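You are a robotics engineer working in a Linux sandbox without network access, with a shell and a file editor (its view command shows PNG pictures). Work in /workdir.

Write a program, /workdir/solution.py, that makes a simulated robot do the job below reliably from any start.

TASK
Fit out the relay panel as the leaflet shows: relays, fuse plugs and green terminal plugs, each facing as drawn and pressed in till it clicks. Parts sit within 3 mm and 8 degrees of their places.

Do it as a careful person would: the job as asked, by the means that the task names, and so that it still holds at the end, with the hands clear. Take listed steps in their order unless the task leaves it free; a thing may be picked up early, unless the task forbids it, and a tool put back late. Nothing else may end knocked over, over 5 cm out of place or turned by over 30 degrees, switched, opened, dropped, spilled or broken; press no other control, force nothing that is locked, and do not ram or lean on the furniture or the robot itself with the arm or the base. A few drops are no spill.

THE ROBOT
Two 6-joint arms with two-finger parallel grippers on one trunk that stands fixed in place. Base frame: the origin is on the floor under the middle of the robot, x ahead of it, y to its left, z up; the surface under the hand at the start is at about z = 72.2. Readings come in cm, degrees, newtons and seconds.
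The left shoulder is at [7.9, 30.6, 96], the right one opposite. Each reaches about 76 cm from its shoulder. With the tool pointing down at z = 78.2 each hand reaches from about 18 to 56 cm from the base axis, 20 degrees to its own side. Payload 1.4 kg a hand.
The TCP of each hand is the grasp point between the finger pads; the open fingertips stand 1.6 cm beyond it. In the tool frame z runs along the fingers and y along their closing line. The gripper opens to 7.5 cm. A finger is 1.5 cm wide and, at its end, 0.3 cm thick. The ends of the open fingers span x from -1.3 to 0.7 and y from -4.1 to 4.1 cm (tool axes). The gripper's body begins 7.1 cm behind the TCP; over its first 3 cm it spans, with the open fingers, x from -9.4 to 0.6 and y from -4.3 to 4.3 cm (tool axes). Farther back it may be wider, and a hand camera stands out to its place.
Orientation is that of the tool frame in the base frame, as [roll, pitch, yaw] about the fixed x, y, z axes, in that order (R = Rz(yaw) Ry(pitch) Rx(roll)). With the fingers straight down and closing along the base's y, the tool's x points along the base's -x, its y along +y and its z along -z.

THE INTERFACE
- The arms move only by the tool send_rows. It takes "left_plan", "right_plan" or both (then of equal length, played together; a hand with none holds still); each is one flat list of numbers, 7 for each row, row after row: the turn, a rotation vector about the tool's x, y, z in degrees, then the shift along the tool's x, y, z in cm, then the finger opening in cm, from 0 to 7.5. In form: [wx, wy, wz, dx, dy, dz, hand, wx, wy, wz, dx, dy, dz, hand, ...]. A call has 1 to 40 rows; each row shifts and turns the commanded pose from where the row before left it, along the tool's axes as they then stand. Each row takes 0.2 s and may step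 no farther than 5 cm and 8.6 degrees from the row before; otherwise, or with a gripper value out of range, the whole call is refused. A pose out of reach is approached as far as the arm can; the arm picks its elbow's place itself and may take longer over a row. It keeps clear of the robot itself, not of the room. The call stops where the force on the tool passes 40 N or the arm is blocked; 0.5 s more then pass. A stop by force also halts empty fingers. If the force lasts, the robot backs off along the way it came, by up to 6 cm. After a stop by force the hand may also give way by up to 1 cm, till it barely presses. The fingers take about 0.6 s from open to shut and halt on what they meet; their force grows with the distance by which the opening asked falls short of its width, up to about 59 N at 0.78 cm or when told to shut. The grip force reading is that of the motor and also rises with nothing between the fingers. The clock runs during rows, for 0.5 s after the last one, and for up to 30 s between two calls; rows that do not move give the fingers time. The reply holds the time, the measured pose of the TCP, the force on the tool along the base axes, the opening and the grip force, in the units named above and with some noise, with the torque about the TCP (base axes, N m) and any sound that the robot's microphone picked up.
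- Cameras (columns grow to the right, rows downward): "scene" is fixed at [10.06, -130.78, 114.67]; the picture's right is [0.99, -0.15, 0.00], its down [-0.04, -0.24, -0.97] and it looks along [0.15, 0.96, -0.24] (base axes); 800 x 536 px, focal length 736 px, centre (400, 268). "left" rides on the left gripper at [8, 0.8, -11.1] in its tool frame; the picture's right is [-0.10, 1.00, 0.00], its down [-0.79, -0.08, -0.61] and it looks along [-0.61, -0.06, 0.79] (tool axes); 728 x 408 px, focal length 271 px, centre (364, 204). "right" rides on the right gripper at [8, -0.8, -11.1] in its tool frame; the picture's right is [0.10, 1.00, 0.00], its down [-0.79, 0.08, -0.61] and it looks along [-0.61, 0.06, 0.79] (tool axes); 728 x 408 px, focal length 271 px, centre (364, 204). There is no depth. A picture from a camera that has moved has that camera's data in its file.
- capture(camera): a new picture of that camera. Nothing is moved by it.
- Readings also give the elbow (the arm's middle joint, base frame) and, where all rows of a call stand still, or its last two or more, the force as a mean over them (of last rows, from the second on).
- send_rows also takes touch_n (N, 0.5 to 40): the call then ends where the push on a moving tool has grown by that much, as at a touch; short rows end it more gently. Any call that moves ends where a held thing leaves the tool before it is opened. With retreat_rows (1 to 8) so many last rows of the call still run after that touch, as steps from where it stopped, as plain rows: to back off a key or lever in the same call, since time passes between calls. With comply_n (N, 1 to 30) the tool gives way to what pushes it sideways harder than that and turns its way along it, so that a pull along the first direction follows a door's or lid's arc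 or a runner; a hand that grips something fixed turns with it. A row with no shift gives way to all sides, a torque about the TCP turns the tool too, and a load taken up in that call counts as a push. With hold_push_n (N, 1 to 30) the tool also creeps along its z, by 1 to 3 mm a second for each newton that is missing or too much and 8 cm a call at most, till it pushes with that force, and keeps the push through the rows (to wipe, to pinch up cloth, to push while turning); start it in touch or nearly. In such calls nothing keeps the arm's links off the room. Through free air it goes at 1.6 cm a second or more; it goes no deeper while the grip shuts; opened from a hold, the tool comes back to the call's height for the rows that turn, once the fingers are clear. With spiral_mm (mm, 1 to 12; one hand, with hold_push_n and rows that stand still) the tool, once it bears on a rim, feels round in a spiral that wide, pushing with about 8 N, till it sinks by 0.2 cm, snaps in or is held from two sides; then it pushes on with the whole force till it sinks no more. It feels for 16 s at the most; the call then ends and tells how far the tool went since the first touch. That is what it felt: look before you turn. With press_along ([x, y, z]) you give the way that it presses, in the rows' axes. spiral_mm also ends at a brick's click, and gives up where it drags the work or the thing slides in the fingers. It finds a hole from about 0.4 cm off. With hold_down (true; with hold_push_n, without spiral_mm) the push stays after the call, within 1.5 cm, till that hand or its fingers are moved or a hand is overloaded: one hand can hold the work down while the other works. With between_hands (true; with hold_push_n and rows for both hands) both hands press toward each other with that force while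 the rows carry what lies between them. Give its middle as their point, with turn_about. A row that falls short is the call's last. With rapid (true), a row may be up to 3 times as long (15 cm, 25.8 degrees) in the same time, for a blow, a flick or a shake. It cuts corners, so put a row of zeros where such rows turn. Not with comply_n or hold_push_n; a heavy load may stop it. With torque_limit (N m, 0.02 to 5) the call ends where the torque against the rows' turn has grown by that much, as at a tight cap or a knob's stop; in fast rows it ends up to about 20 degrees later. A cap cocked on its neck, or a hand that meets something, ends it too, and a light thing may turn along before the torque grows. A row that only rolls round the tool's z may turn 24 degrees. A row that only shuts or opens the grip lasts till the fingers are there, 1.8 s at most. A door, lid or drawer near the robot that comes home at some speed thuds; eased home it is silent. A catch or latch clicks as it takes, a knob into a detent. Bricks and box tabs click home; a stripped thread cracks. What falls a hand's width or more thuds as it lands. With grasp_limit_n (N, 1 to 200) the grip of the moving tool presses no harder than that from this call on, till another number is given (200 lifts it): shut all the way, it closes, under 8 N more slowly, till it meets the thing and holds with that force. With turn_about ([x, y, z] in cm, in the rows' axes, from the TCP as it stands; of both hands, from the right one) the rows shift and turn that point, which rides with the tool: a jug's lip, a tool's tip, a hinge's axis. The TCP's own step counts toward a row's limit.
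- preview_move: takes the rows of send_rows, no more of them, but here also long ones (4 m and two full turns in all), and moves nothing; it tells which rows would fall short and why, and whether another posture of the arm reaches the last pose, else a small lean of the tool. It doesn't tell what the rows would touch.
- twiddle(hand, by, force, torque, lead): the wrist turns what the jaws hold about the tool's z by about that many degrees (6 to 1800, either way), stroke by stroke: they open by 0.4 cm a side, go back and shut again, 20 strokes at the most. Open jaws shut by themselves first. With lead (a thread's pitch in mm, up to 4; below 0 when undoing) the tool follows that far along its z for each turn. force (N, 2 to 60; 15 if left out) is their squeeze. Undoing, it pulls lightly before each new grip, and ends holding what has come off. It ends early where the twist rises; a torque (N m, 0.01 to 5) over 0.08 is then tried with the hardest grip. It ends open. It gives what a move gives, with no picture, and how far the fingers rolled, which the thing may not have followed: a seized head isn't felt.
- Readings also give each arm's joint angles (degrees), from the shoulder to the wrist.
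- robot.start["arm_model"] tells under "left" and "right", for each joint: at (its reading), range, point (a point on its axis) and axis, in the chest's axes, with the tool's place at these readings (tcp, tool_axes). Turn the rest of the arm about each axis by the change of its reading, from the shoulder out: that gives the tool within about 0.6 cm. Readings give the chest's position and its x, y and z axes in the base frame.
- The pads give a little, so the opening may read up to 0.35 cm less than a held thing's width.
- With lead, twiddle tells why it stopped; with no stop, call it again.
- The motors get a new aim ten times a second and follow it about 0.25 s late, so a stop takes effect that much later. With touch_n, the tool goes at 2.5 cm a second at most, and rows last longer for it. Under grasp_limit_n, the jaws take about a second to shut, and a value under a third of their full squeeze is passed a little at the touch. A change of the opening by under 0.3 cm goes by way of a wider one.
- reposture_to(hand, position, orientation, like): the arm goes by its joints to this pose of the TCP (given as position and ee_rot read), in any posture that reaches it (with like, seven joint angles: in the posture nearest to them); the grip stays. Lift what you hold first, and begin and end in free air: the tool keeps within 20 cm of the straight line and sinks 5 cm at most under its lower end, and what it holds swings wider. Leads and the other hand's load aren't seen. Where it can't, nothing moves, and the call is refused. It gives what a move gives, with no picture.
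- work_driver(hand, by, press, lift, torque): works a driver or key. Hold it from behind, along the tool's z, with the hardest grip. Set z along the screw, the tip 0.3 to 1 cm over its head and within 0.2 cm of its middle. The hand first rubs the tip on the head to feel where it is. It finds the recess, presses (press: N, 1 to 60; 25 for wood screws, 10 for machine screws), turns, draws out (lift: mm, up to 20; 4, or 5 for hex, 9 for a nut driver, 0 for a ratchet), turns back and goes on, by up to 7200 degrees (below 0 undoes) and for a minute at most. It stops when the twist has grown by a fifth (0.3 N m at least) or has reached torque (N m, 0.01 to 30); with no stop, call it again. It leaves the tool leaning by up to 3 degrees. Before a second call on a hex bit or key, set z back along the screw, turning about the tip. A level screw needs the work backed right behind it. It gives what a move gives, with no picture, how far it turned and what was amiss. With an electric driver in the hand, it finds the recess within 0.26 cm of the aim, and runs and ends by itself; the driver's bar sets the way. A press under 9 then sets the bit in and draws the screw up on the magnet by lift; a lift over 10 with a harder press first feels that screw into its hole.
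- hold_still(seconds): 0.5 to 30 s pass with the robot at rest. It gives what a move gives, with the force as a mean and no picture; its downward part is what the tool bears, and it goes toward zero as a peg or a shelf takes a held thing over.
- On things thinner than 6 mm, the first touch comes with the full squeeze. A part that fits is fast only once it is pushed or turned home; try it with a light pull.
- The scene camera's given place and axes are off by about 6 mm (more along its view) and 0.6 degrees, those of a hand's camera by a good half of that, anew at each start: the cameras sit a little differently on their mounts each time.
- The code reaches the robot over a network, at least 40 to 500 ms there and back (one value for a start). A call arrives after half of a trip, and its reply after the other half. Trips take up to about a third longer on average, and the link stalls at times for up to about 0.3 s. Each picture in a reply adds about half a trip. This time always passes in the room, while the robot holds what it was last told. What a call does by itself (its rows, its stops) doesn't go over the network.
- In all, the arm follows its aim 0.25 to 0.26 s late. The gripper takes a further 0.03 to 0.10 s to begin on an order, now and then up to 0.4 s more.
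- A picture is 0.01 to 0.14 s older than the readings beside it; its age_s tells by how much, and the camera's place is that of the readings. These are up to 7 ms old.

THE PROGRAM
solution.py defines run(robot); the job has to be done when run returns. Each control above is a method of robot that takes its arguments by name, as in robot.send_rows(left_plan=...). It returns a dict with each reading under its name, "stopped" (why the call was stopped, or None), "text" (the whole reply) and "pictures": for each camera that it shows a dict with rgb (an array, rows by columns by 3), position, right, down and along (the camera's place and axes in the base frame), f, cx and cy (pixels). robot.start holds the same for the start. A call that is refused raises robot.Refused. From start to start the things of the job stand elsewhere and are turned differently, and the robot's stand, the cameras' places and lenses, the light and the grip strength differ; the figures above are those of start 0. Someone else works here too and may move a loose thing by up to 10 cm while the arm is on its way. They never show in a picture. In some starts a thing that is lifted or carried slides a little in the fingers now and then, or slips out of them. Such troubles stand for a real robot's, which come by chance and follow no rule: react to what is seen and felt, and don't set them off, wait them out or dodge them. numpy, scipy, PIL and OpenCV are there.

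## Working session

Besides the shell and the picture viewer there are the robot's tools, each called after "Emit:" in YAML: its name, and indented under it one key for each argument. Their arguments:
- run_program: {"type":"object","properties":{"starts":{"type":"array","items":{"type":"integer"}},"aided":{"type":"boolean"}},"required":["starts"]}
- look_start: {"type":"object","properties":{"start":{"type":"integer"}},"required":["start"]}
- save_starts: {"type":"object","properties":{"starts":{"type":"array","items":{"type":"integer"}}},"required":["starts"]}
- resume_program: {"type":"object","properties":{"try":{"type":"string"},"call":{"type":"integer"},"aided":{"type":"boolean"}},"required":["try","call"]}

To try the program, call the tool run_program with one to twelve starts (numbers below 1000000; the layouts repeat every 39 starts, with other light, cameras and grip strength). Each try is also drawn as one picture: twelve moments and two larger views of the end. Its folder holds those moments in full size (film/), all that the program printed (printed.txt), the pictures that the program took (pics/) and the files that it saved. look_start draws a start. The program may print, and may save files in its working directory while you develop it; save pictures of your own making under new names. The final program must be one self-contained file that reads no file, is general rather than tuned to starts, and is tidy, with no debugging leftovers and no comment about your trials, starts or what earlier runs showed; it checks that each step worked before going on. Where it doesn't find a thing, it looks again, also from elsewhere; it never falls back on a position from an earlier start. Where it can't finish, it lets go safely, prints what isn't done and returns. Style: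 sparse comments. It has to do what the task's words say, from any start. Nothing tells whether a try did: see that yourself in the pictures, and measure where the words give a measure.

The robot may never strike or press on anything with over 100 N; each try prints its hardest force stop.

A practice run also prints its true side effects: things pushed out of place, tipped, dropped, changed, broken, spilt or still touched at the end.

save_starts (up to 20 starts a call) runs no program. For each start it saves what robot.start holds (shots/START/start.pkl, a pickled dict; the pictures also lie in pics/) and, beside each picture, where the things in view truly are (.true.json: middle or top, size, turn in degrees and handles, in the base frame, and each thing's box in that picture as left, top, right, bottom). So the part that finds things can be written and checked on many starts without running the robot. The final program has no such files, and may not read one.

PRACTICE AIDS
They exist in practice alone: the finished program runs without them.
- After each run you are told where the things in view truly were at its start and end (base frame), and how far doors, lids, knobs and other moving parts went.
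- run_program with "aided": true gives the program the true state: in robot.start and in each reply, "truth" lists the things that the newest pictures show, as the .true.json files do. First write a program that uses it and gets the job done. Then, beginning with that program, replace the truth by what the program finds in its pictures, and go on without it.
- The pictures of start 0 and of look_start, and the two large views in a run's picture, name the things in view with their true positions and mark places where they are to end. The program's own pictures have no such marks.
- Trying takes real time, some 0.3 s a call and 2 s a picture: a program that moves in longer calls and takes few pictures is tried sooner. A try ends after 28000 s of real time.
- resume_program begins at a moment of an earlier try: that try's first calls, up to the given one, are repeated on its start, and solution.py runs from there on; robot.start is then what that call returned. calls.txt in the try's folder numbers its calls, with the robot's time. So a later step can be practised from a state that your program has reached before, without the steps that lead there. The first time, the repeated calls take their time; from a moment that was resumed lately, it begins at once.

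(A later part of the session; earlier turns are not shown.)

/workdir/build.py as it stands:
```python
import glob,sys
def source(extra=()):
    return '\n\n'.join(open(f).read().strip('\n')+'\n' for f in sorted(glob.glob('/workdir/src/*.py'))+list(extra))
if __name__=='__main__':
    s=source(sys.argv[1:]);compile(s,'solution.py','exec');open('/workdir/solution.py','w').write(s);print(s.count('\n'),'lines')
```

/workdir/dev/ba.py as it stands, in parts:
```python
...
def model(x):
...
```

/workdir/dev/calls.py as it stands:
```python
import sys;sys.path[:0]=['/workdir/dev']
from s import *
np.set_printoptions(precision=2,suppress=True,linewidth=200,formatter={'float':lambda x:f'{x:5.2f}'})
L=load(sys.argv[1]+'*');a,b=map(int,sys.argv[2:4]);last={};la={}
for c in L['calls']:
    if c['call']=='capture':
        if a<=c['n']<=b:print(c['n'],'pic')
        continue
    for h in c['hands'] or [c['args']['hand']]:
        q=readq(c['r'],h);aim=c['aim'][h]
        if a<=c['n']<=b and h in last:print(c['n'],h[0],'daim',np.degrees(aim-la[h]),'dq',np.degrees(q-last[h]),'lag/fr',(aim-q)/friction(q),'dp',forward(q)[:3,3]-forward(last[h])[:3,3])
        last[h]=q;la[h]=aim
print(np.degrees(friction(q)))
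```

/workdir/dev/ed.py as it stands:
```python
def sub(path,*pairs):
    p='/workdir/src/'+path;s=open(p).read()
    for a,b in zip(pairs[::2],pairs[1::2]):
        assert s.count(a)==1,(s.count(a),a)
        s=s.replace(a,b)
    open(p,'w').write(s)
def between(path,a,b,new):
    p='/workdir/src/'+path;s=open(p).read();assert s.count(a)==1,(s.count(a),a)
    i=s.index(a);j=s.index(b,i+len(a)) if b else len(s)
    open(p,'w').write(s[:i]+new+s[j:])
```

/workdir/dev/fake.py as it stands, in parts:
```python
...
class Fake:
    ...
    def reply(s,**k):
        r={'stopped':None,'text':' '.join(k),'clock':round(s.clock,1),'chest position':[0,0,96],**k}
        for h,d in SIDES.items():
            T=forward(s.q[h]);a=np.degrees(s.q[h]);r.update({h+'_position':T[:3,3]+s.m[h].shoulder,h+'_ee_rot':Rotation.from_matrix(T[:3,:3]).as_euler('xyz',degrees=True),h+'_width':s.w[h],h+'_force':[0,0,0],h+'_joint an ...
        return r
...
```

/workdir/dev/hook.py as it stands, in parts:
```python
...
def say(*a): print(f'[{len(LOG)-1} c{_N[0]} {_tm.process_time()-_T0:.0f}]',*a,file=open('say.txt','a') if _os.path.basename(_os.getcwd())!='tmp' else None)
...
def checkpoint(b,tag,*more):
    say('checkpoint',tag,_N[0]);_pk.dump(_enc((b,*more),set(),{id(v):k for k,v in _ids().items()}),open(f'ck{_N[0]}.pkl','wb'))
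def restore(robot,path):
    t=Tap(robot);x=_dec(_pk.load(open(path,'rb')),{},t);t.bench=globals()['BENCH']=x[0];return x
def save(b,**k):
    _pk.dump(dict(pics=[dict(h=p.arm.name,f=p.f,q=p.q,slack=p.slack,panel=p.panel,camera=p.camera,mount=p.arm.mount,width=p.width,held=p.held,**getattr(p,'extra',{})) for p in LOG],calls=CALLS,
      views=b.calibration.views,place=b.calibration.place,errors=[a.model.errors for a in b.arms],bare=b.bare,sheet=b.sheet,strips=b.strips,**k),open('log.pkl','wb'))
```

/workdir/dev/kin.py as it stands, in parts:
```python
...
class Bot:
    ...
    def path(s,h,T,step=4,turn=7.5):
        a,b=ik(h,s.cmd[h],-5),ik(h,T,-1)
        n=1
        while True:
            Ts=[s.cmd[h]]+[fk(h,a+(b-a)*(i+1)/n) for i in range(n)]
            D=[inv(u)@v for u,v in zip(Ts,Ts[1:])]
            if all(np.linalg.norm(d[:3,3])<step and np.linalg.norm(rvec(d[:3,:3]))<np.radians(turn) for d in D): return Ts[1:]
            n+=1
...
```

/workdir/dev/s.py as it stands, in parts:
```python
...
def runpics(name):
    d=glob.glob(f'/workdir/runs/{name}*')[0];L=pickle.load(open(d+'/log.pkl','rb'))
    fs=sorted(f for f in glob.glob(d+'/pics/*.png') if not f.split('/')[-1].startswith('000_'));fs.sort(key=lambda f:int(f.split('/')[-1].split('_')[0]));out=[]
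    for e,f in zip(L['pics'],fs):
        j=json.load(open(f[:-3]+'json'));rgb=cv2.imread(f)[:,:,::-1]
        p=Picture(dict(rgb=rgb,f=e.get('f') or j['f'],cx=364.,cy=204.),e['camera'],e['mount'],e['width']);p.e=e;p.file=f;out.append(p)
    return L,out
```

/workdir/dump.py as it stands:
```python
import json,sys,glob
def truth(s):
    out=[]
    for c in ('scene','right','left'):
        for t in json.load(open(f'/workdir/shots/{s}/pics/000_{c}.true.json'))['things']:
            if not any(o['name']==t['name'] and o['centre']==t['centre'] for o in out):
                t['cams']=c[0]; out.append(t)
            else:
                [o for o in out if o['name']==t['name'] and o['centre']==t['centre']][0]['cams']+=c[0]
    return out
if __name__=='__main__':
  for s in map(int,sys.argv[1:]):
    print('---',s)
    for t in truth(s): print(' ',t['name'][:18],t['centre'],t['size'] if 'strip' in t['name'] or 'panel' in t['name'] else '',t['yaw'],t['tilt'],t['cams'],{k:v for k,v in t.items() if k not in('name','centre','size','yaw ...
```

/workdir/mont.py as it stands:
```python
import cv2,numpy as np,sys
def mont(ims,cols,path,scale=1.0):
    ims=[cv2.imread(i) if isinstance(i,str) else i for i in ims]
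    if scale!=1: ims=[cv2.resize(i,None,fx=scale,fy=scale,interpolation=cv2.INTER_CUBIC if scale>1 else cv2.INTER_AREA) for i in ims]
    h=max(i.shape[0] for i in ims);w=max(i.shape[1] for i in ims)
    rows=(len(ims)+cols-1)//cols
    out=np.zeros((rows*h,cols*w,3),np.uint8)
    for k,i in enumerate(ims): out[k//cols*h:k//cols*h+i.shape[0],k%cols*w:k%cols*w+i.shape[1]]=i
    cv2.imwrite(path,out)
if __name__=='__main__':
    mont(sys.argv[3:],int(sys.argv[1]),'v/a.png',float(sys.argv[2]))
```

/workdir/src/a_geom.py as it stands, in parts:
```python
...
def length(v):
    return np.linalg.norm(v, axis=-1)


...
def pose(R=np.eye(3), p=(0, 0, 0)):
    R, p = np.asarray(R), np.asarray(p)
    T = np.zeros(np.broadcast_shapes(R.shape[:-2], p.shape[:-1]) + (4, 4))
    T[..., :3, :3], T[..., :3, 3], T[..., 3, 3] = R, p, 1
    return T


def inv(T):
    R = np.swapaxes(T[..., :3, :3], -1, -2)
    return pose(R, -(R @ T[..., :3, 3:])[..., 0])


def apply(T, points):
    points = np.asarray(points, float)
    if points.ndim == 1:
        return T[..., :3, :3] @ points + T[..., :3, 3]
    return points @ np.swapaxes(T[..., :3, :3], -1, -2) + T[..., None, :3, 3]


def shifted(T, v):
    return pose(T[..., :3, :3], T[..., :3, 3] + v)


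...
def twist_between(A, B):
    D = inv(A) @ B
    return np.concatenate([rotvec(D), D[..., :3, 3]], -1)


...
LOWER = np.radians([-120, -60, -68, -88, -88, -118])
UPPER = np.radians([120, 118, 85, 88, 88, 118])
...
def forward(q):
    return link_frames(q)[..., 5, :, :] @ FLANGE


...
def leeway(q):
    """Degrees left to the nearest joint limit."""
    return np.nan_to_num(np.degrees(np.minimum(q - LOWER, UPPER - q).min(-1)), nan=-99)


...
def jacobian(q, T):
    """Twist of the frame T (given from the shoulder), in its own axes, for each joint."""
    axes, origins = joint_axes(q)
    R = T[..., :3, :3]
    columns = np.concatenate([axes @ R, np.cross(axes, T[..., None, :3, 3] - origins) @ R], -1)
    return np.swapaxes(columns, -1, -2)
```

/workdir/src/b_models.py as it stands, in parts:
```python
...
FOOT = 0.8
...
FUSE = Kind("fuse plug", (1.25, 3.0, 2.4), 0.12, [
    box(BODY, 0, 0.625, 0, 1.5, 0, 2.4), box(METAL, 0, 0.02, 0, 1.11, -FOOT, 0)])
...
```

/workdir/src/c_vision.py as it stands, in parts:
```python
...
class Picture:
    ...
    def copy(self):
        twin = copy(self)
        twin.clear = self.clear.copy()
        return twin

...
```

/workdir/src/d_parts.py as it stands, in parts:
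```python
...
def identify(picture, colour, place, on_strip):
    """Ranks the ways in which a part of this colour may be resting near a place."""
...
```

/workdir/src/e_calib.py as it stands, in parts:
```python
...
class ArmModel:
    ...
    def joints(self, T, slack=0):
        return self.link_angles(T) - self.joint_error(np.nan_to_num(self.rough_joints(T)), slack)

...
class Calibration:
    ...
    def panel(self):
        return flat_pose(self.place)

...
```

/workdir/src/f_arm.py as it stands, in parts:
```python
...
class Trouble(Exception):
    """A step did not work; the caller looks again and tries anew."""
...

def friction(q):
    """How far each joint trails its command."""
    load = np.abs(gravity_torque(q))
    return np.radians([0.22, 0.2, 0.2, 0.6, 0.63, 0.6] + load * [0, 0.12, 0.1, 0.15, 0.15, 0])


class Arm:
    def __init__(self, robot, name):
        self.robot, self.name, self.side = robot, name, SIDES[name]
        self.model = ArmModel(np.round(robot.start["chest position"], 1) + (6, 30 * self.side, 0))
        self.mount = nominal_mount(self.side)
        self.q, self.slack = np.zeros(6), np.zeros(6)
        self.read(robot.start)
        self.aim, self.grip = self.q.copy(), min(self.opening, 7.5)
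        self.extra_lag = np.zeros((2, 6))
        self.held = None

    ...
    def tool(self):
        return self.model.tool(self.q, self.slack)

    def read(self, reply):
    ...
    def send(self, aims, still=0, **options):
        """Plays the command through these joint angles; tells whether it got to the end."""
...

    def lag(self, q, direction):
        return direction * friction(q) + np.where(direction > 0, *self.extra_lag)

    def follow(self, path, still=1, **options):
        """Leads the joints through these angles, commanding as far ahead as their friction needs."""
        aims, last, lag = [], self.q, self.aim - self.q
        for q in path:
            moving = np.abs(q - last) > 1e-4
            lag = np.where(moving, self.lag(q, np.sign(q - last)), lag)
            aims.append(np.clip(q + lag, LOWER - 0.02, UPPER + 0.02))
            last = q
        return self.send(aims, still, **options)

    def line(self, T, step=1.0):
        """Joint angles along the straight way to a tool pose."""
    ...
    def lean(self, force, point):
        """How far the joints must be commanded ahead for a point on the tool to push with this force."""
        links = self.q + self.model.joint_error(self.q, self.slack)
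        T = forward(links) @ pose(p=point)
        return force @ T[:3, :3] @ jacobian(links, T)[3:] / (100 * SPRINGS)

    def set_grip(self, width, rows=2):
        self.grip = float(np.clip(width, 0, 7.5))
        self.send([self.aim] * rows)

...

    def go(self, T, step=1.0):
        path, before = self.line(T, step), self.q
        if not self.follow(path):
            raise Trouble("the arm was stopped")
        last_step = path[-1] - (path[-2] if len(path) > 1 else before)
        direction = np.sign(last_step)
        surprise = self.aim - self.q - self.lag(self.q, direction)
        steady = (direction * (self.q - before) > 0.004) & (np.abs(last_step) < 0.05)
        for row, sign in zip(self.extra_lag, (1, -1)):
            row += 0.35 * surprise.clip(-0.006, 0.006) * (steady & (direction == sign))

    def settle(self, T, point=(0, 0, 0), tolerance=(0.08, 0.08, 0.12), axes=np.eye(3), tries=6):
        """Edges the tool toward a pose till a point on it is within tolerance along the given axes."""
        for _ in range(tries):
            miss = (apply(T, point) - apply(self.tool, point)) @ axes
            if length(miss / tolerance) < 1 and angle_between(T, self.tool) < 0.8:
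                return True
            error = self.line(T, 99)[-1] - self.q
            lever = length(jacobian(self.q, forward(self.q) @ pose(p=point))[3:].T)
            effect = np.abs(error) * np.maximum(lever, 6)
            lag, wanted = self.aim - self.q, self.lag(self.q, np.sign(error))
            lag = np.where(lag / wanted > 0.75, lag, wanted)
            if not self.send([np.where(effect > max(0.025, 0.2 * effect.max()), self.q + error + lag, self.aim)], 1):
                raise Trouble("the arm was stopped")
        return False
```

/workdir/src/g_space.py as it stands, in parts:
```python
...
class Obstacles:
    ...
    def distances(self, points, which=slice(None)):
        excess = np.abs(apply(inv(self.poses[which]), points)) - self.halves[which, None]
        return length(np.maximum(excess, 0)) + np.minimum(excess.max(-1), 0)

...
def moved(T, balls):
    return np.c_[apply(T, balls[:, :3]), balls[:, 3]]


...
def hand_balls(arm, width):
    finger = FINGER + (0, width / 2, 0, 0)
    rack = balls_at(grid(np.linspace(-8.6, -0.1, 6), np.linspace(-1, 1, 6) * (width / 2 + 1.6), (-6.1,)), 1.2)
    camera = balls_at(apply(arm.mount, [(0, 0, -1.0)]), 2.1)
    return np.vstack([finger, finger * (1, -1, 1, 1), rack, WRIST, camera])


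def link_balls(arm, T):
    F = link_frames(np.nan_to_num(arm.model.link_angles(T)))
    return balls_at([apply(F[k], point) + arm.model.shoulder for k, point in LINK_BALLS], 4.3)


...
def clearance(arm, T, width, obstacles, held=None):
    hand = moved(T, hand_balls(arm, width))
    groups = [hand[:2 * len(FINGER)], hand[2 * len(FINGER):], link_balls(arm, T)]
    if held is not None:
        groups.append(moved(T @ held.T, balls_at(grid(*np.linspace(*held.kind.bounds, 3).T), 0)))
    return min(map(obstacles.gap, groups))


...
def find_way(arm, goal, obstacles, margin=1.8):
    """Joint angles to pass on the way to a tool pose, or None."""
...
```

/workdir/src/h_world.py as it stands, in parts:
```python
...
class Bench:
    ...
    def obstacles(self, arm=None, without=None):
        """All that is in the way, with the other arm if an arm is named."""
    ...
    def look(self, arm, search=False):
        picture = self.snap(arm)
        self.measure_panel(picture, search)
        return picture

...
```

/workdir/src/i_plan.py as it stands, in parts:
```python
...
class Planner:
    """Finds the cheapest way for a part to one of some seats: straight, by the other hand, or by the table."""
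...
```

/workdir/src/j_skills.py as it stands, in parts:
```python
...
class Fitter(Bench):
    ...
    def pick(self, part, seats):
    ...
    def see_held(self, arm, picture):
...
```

```bash
cd /workdir && cat > /tmp/e.py <<'EOF'
import sys;sys.path[:0]=['/workdir/dev']
from ed import *
between('f_arm.py','    def go(self',None,'''    def go(self, T, step=1.0):
        if not self.follow(self.line(T, step)):
            raise Trouble("the arm was stopped")

    def approach(self, T, point, back, onward=()):
        """Draws a point on the tool back and comes at a pose, every joint moving enough not to stick."""
        q = self.model.joints(T)
        straight = self.model.joints(shifted(T, back)) - q
        if min(leeway(q), leeway(q + straight)) < 0:
            raise Trouble("out of reach")
        offsets = straight + np.random.default_rng(0).normal(size=(6000, 6)) * RUN_UP
        offsets = np.sign(offsets) * np.maximum(np.abs(offsets), RUN_UP)
        twists = (offsets - straight) @ jacobian(q, forward(q) @ pose(p=point)).T
        offset = offsets[length(twists * (5, 5, 5, 1, 2, 0.5)).argmin()]
        q, lag = self.model.joints(T, -np.sign(offset)), np.sign(offset) * friction(q)
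        aims = [q + offset + lag] + [q - lag + step for step in (offset, offset / 2, 0, *onward)]
        if not self.send(np.clip(aims, LOWER - 0.02, UPPER + 0.02), 1):
            raise Trouble("the arm was stopped")

    def settle(self, T, point, back, tolerance, tries=5):
        """Approaches a pose till a point on the tool is within tolerance (tool axes); gives the aim's correction."""
        trim = np.zeros(3)
        for k in range(tries):
            miss = apply(self.tool, point) - apply(T, point)
            if length(miss @ T[:3, :3] / tolerance) < 1 + 0.15 * k:
                break
            trim -= beyond_scatter(miss)
            self.approach(shifted(T, trim), point, back)
        return trim
''')
between('f_arm.py','    def lag(self','    def follow(','')
sub('f_arm.py','        self.extra_lag = np.zeros((2, 6))\n','','self.lag(q, np.sign(q - last))','np.sign(q - last) * friction(q)',
'\n\n\ndef friction(q):','\nRUN_UP = np.radians([0.7, 1, 1.3, 1.5, 1.3, 1.3])\n\n\ndef friction(q):',
'class Arm:','''def beyond_scatter(miss):
    """The share of a miss that is likely to come again."""
    return miss * (0.45 + 0.55 * min(length(miss) / 0.8, 1))


class Arm:''')
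EOF
python3 /tmp/e.py; cat > dev/t5.py <<'EOF'
def rep(a,P,tag=''):
    say(tag,a.reply['stopped'] or '',{k:v for k,v in a.reply.items() if not k.startswith(('left','right','chest')) and k not in('text','clock','stopped','pictures')} or '','tip',apply(inv(P)@a.tool@a.held.T,-FOOT*Z),'rot',np.degrees(twist_between(P,a.tool@a.held.T)[:3]).round(1),'F',a.force[2])
def run(robot):
    b,arm,P,goal=restore(robot,'/workdir/runs/012_start0/ck88.pkl')
    try:
        arm.go(shifted(arm.tool,1.0*Z));p=b.look(arm);b.see_held(arm,p);P=p.panel@goal
        tip=apply(arm.held.T,-FOOT*Z);T=shifted(P,FOOT*Z)@inv(arm.held.T)
        def peck(o):
            sink=arm.model.joints(shifted(T,-.4*Z))-arm.model.joints(T)
            arm.approach(shifted(T,P[:3,:2]@o),tip,1.5*Z,[sink,sink+arm.lean(-3*Z,tip)])
            return apply(inv(P)@arm.tool,tip)
        for ax in (0,1):
            for v in np.arange(-.5,.51,.1):say(ax,round(v,1),peck(np.eye(2)[ax]*v))
        o=np.zeros(2)
        for k in range(8):
            m=peck(o);say(m)
            if length(m[:2])<.15:break
            o-=beyond_scatter(m[:2])
        base=arm.aim.copy()
        for F in (3,7,12,17,22,27,32):
            ok=arm.send([base+arm.lean(-F*Z,tip)],1);rep(arm,P,F)
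            if not ok or 'click' in arm.reply['text']:break
        print(arm.reply['text'][-300:])
        arm.send([arm.q],1);rep(arm,P,'eased');arm.send([arm.q],1);rep(arm,P,'eased')
        p=b.look(arm);b.see_held(arm,p)
        if p.panel is not None:say('seated',twist_between(p.panel@goal,arm.tool@arm.held.T)*([57.3]*3+[1]*3))
        base=arm.q.copy()
        for F in (4,8,0):arm.send([base+arm.lean(F*Z,tip)],1);rep(arm,P,f'pull {F}')
        arm.set_grip(arm.opening+1.2,3);rep(arm,P);arm.held=None
        T=shifted(arm.tool,5*Z);arm.go(T);b.look(arm)
    finally:save(b)
EOF
python3 build.py dev/hook.py dev/t5.py
```

```text
1817 lines
```

Emit:
resume_program:
  try: "012_start0"
  call: 88

```text
start 0: the program ran to its end; ended at 229 s after 43 calls; force stops 0; side effects: none; picture: runs/016_start0/film.png
truly, at the start (base frame, cm): relay panel middle [39.9, -9.0, 74.2], turned -77.0 degrees; orange relay middle [40.7, 16.5, 74.4], turned 85.0 degrees; blue relay middle [26.2, 32.8, 75.1], turned -68.0 degrees; blue relay middle [42.1, 8.7, 74.4], turned -61.0 degrees; orange relay middle [55.9, 17.7, 74.4], turned -112.0 degrees; purple relay middle [25.3, -11.0, 74.4], turned -112.0 degrees; red fuse plug middle [21.4, -39.5, 72.8], turned 107.0 degrees; yellow fuse plug middle [40.1, -24.5, 72.8], turned 99.0 degrees; three way terminal plug middle [50.7, -41.0, 73.0], turned 171.0 degrees; five way terminal plug middle [41.6, -47.4, 73.0], turned -111.0 degrees; four way terminal plug middle [54.4, -35.5, 73.0], turned 164.0 degrees; fuse strip middle [41.3, -31.8, 72.9], turned -86.0 degrees; plug strip middle [32.5, -34.5, 72.9], turned -90.0 degrees; relay strip middle [30.1, 23.1, 72.9], turned -68.0 degrees; leaflet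 middle [68.1, -12.2, 85.5], turned -81.0 degrees
truly, at the end (base frame, cm): relay panel middle [39.9, -9.0, 74.2], turned -77.0 degrees; orange relay middle [40.7, 16.5, 74.4], turned 85.0 degrees; blue relay middle [26.2, 32.8, 75.1], turned -68.0 degrees; blue relay middle [42.1, 8.7, 74.4], turned -61.0 degrees; orange relay middle [55.9, 17.7, 74.4], turned -112.0 degrees; purple relay middle [45.9, -16.8, 77.7], turned -77.0 degrees; red fuse plug middle [21.4, -39.5, 72.8], turned 107.0 degrees; yellow fuse plug middle [40.1, -24.5, 72.8], turned 99.0 degrees; three way terminal plug middle [50.7, -41.0, 73.0], turned 171.0 degrees; five way terminal plug middle [41.6, -47.4, 73.0], turned -111.0 degrees; four way terminal plug middle [54.4, -35.5, 73.0], turned 164.0 degrees; fuse strip middle [41.3, -31.8, 72.9], turned -86.0 degrees; leaflet middle [68.1, -12.2, 85.5], turned -81.0 degrees; plug strip middle [32.5, -34.5, 72.9], turned -90.0 degrees; relay strip middle [30.1, 23.1, 72.9], turned -68.0 degrees; banana plug middle [66.2, 18.1, 72.6], turned -165.0 degrees
ght_gripper_force: 59.0
right_joint angles: [24.4, 43.3, 0.0, 93.2, 41.0, 87.7, -77.9]
right_elbow: [24.3, -21.69, 115.2]
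right joints allow a turn about the tool's z of: [200.0, -30.0]
chest position: [-0.04, 0.01, 96.02]
chest axes: [[1.0, 0.0, 0.0005], [0.0, 1.0, -0.0002], [-0.0005, 0.0002, 1.0]]
```

```bash
cd /workdir; cat runs/016*/say.txt
```

```text
[0 c2 0] held [0.79 0.78] [0.03 0.03 0.02] [ 0.01 -0.   -0.01] 2.7
[0 c3 0] 0 -0.5 [-0.28 -0.26 -0.41]
[0 c4 0] 0 -0.4 [-0.26 -0.04 -0.52]
[0 c5 0] 0 -0.3 [-0.2  -0.05 -0.53]
[0 c6 0] 0 -0.2 [-0.22 -0.3  -0.44]
[0 c7 0] 0 -0.1 [-0.05 -0.57 -0.47]
[0 c8 0] 0 -0.0 [-0.03 -0.43 -0.49]
[0 c9 0] 0 0.1 [ 0.01 -0.32 -0.47]
[0 c10 0] 0 0.2 [-0.   -0.3  -0.47]
[0 c11 0] 0 0.3 [ 0.22 -0.49 -0.48]
[0 c12 0] 0 0.4 [ 0.32 -0.51 -0.48]
[0 c13 0] 0 0.5 [ 0.38 -0.29 -0.5 ]
[0 c14 0] 1 -0.5 [ 0.15 -0.98 -0.49]
[0 c15 0] 1 -0.4 [ 0.11 -0.92 -0.5 ]
[0 c16 0] 1 -0.3 [ 0.01 -0.58 -0.44]
[0 c17 0] 1 -0.2 [-0.06 -0.42 -0.42]
[0 c18 0] 1 -0.1 [-0.03 -0.39 -0.43]
[0 c19 0] 1 -0.0 [ 0.02 -0.37 -0.41]
[0 c20 0] 1 0.1 [-0.02 -0.37 -0.45]
[0 c21 0] 1 0.2 [-0.1  -0.03 -0.52]
[0 c22 0] 1 0.3 [-0.09 -0.   -0.57]
[0 c23 0] 1 0.4 [-0.03  0.02 -0.53]
[0 c24 0] 1 0.5 [-0.11  0.02 -0.55]
[0 c25 0] [ 0.03 -0.33 -0.48]
[0 c26 0] [ 0.02 -0.34 -0.48]
[0 c27 0] [-0.12  0.02 -0.56]
[0 c28 0] 3   tip [-0.14 -0.02 -0.68] rot [-0.7  0.2 -0.3] F 11.1
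[0 c29 0] 7   tip [-0.15 -0.06 -0.82] rot [-0.8  0.2 -0.2] F 12.8
[0 c30 0] 12  {'heard': 'snap'} tip [-0.2  -0.08 -1.34] rot [-0.7  0.4 -0.1] F 15.2
[0 c31 0] 17   tip [-0.21 -0.1  -1.45] rot [-0.7  0.4 -0.1] F 21.0
[0 c32 0] 22   tip [-0.25 -0.17 -1.58] rot [-0.9  0.5 -0.1] F 24.4
[0 c33 0] 27   tip [-0.22 -0.44 -1.88] rot [-1.4  0.5 -0.1] F 28.0
[0 c34 0] 32   tip [-0.24 -0.59 -2.24] rot [-1.7  0.5 -0.1] F 30.6
[0 c35 0] eased   tip [-0.19 -0.04 -1.11] rot [-0.5  0.1 -0.1] F 5.8
[0 c36 0] eased   tip [-0.24  0.   -1.01] rot [-0.3 -0.   0. ] F 1.9
[1 c37 1] held [0.81 0.81] [-0.03  0.08  0.05] [ 0.01 -0.   -0.01] 2.7
[1 c37 1] seated [-0.43 -0.12  0.   -0.08  0.01 -0.04]
[1 c38 1] pull 4   tip [-0.16 -0.   -0.9 ] rot [-0.3 -0.2  0. ] F -2.0
[1 c39 1] pull 8   tip [-0.14 -0.01 -0.79] rot [-0.3 -0.3  0. ] F -6.0
[1 c40 1] pull 0   tip [-0.22 -0.02 -0.93] rot [-0.3 -0.2  0. ] F 0.3
[1 c41 1]    tip [-0.28 -0.05 -0.96] rot [-0.4 -0.1  0.1] F 0.53
```

```bash
cd /workdir
cat >> dev/s.py <<'EOF'
def ck(path):
    exec(open('/workdir/dev/hook.py').read().replace('def say','def _say'),globals()) if 'restore' not in globals() else None
    class R:start=None;Refused=Exception
    return restore(R,glob.glob('/workdir/runs/'+path)[0])
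def say(*a):print(*a)
EOF
cat > /tmp/a.py <<'EOF'
import sys;sys.path[:0]=['/workdir/dev']
from s import *
b,=ck('012*/ck58.pkl');L,P=runpics('012');p=P[33];arm=b.arms[1];arm.q=p.e['q']
part=[x for x in b.loose if x.colour=='red'];print([(x.colour,x.place.round(1),x.votes) for x in b.loose]);part=min(part,key=lambda p:p.place[0])
part.guess=identify(p,'red',part.place,False)[0]
cost,arm,G,op=Planner(b,FUSE,b.seats[5:6],part).pick(part.guess);T=part.guess.T@G;arm.grip=op
for h in (0,2.2,3.5):print(np.degrees(arm.model.joints(shifted(T,h*Z))),clearance(arm,shifted(T,h*Z),op,b.obstacles(arm)))
o=b.obstacles(arm);B=link_balls(arm,T);print((o.distances(B[:,:3])-B[:,3]).min(1)[:3]);B=moved(T,hand_balls(arm,op));print((o.distances(B[:,:3])-B[:,3]).min(1)[:3])
print(np.degrees(arm.q),clearance(arm,arm.tool,op,o),find_way(arm,shifted(T,2.2*Z),o))
names={}
for s in range(39):
    for t in truth(s):
        if not any(w in t['name'] for w in('relay','plug strip','fuse','terminal','leaflet')):names.setdefault(t['name'],[]).append((s,t['centre'],t['size']))
print({k:(len(v),v[:3]) for k,v in names.items()})
mont([P[32].file,P[33].file,P[2].file,P[3].file,P[8].file,P[9].file],2,'/workdir/v/a.png')
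EOF
python3 /tmp/a.py
```

```text
[('orange', array([55.9, 15.6, 74.8]), 4), ('orange', array([40.9, 15.3, 74.8]), 4), ('blue', array([42.2,  7.2, 74.8]), 4), ('yellow', array([ 38.6, -25.7,  73. ]), 4), ('green', array([ 52.8, -37.9,  73. ]), 4), ('green', array([ 48.8, -43.3,  73. ]), 4), ('purple', array([ 24.5, -12. ,  74.8]), 4), ('green', array([ 39.3, -49.5,  73. ]), 4), ('red', array([ 19.1, -39.9,  73. ]), 4), ('blue', array([27.8, 31.6, 74.8]), 4), ('red', array([67.4, 15.7, 73. ]), 1)]
[-48.9   26.84  49.18  20.45   6.23  24.3 ] 0.4179432625990671
[-48.9   21.72  48.75  26.1    6.23  24.3 ] 0.24231973779966776
[-48.9   18.87  48.26  29.51   6.23  24.3 ] 0.1671469047597216
[12.72  3.13 20.13]
[ 0.42  0.49 13.95]
[-25.13   3.3   55.28  37.4   10.11 -90.39] 1.8033169242238103 None
{'banana plug': (5, [(5, [64.9, 22.4, 72.6], [5.2, 1.0, 0.9]), (6, [71.2, 33.1, 72.6], [5.2, 1.0, 0.9]), (24, [66.2, 23.1, 72.6], [5.2, 1.0, 0.9])])}
```

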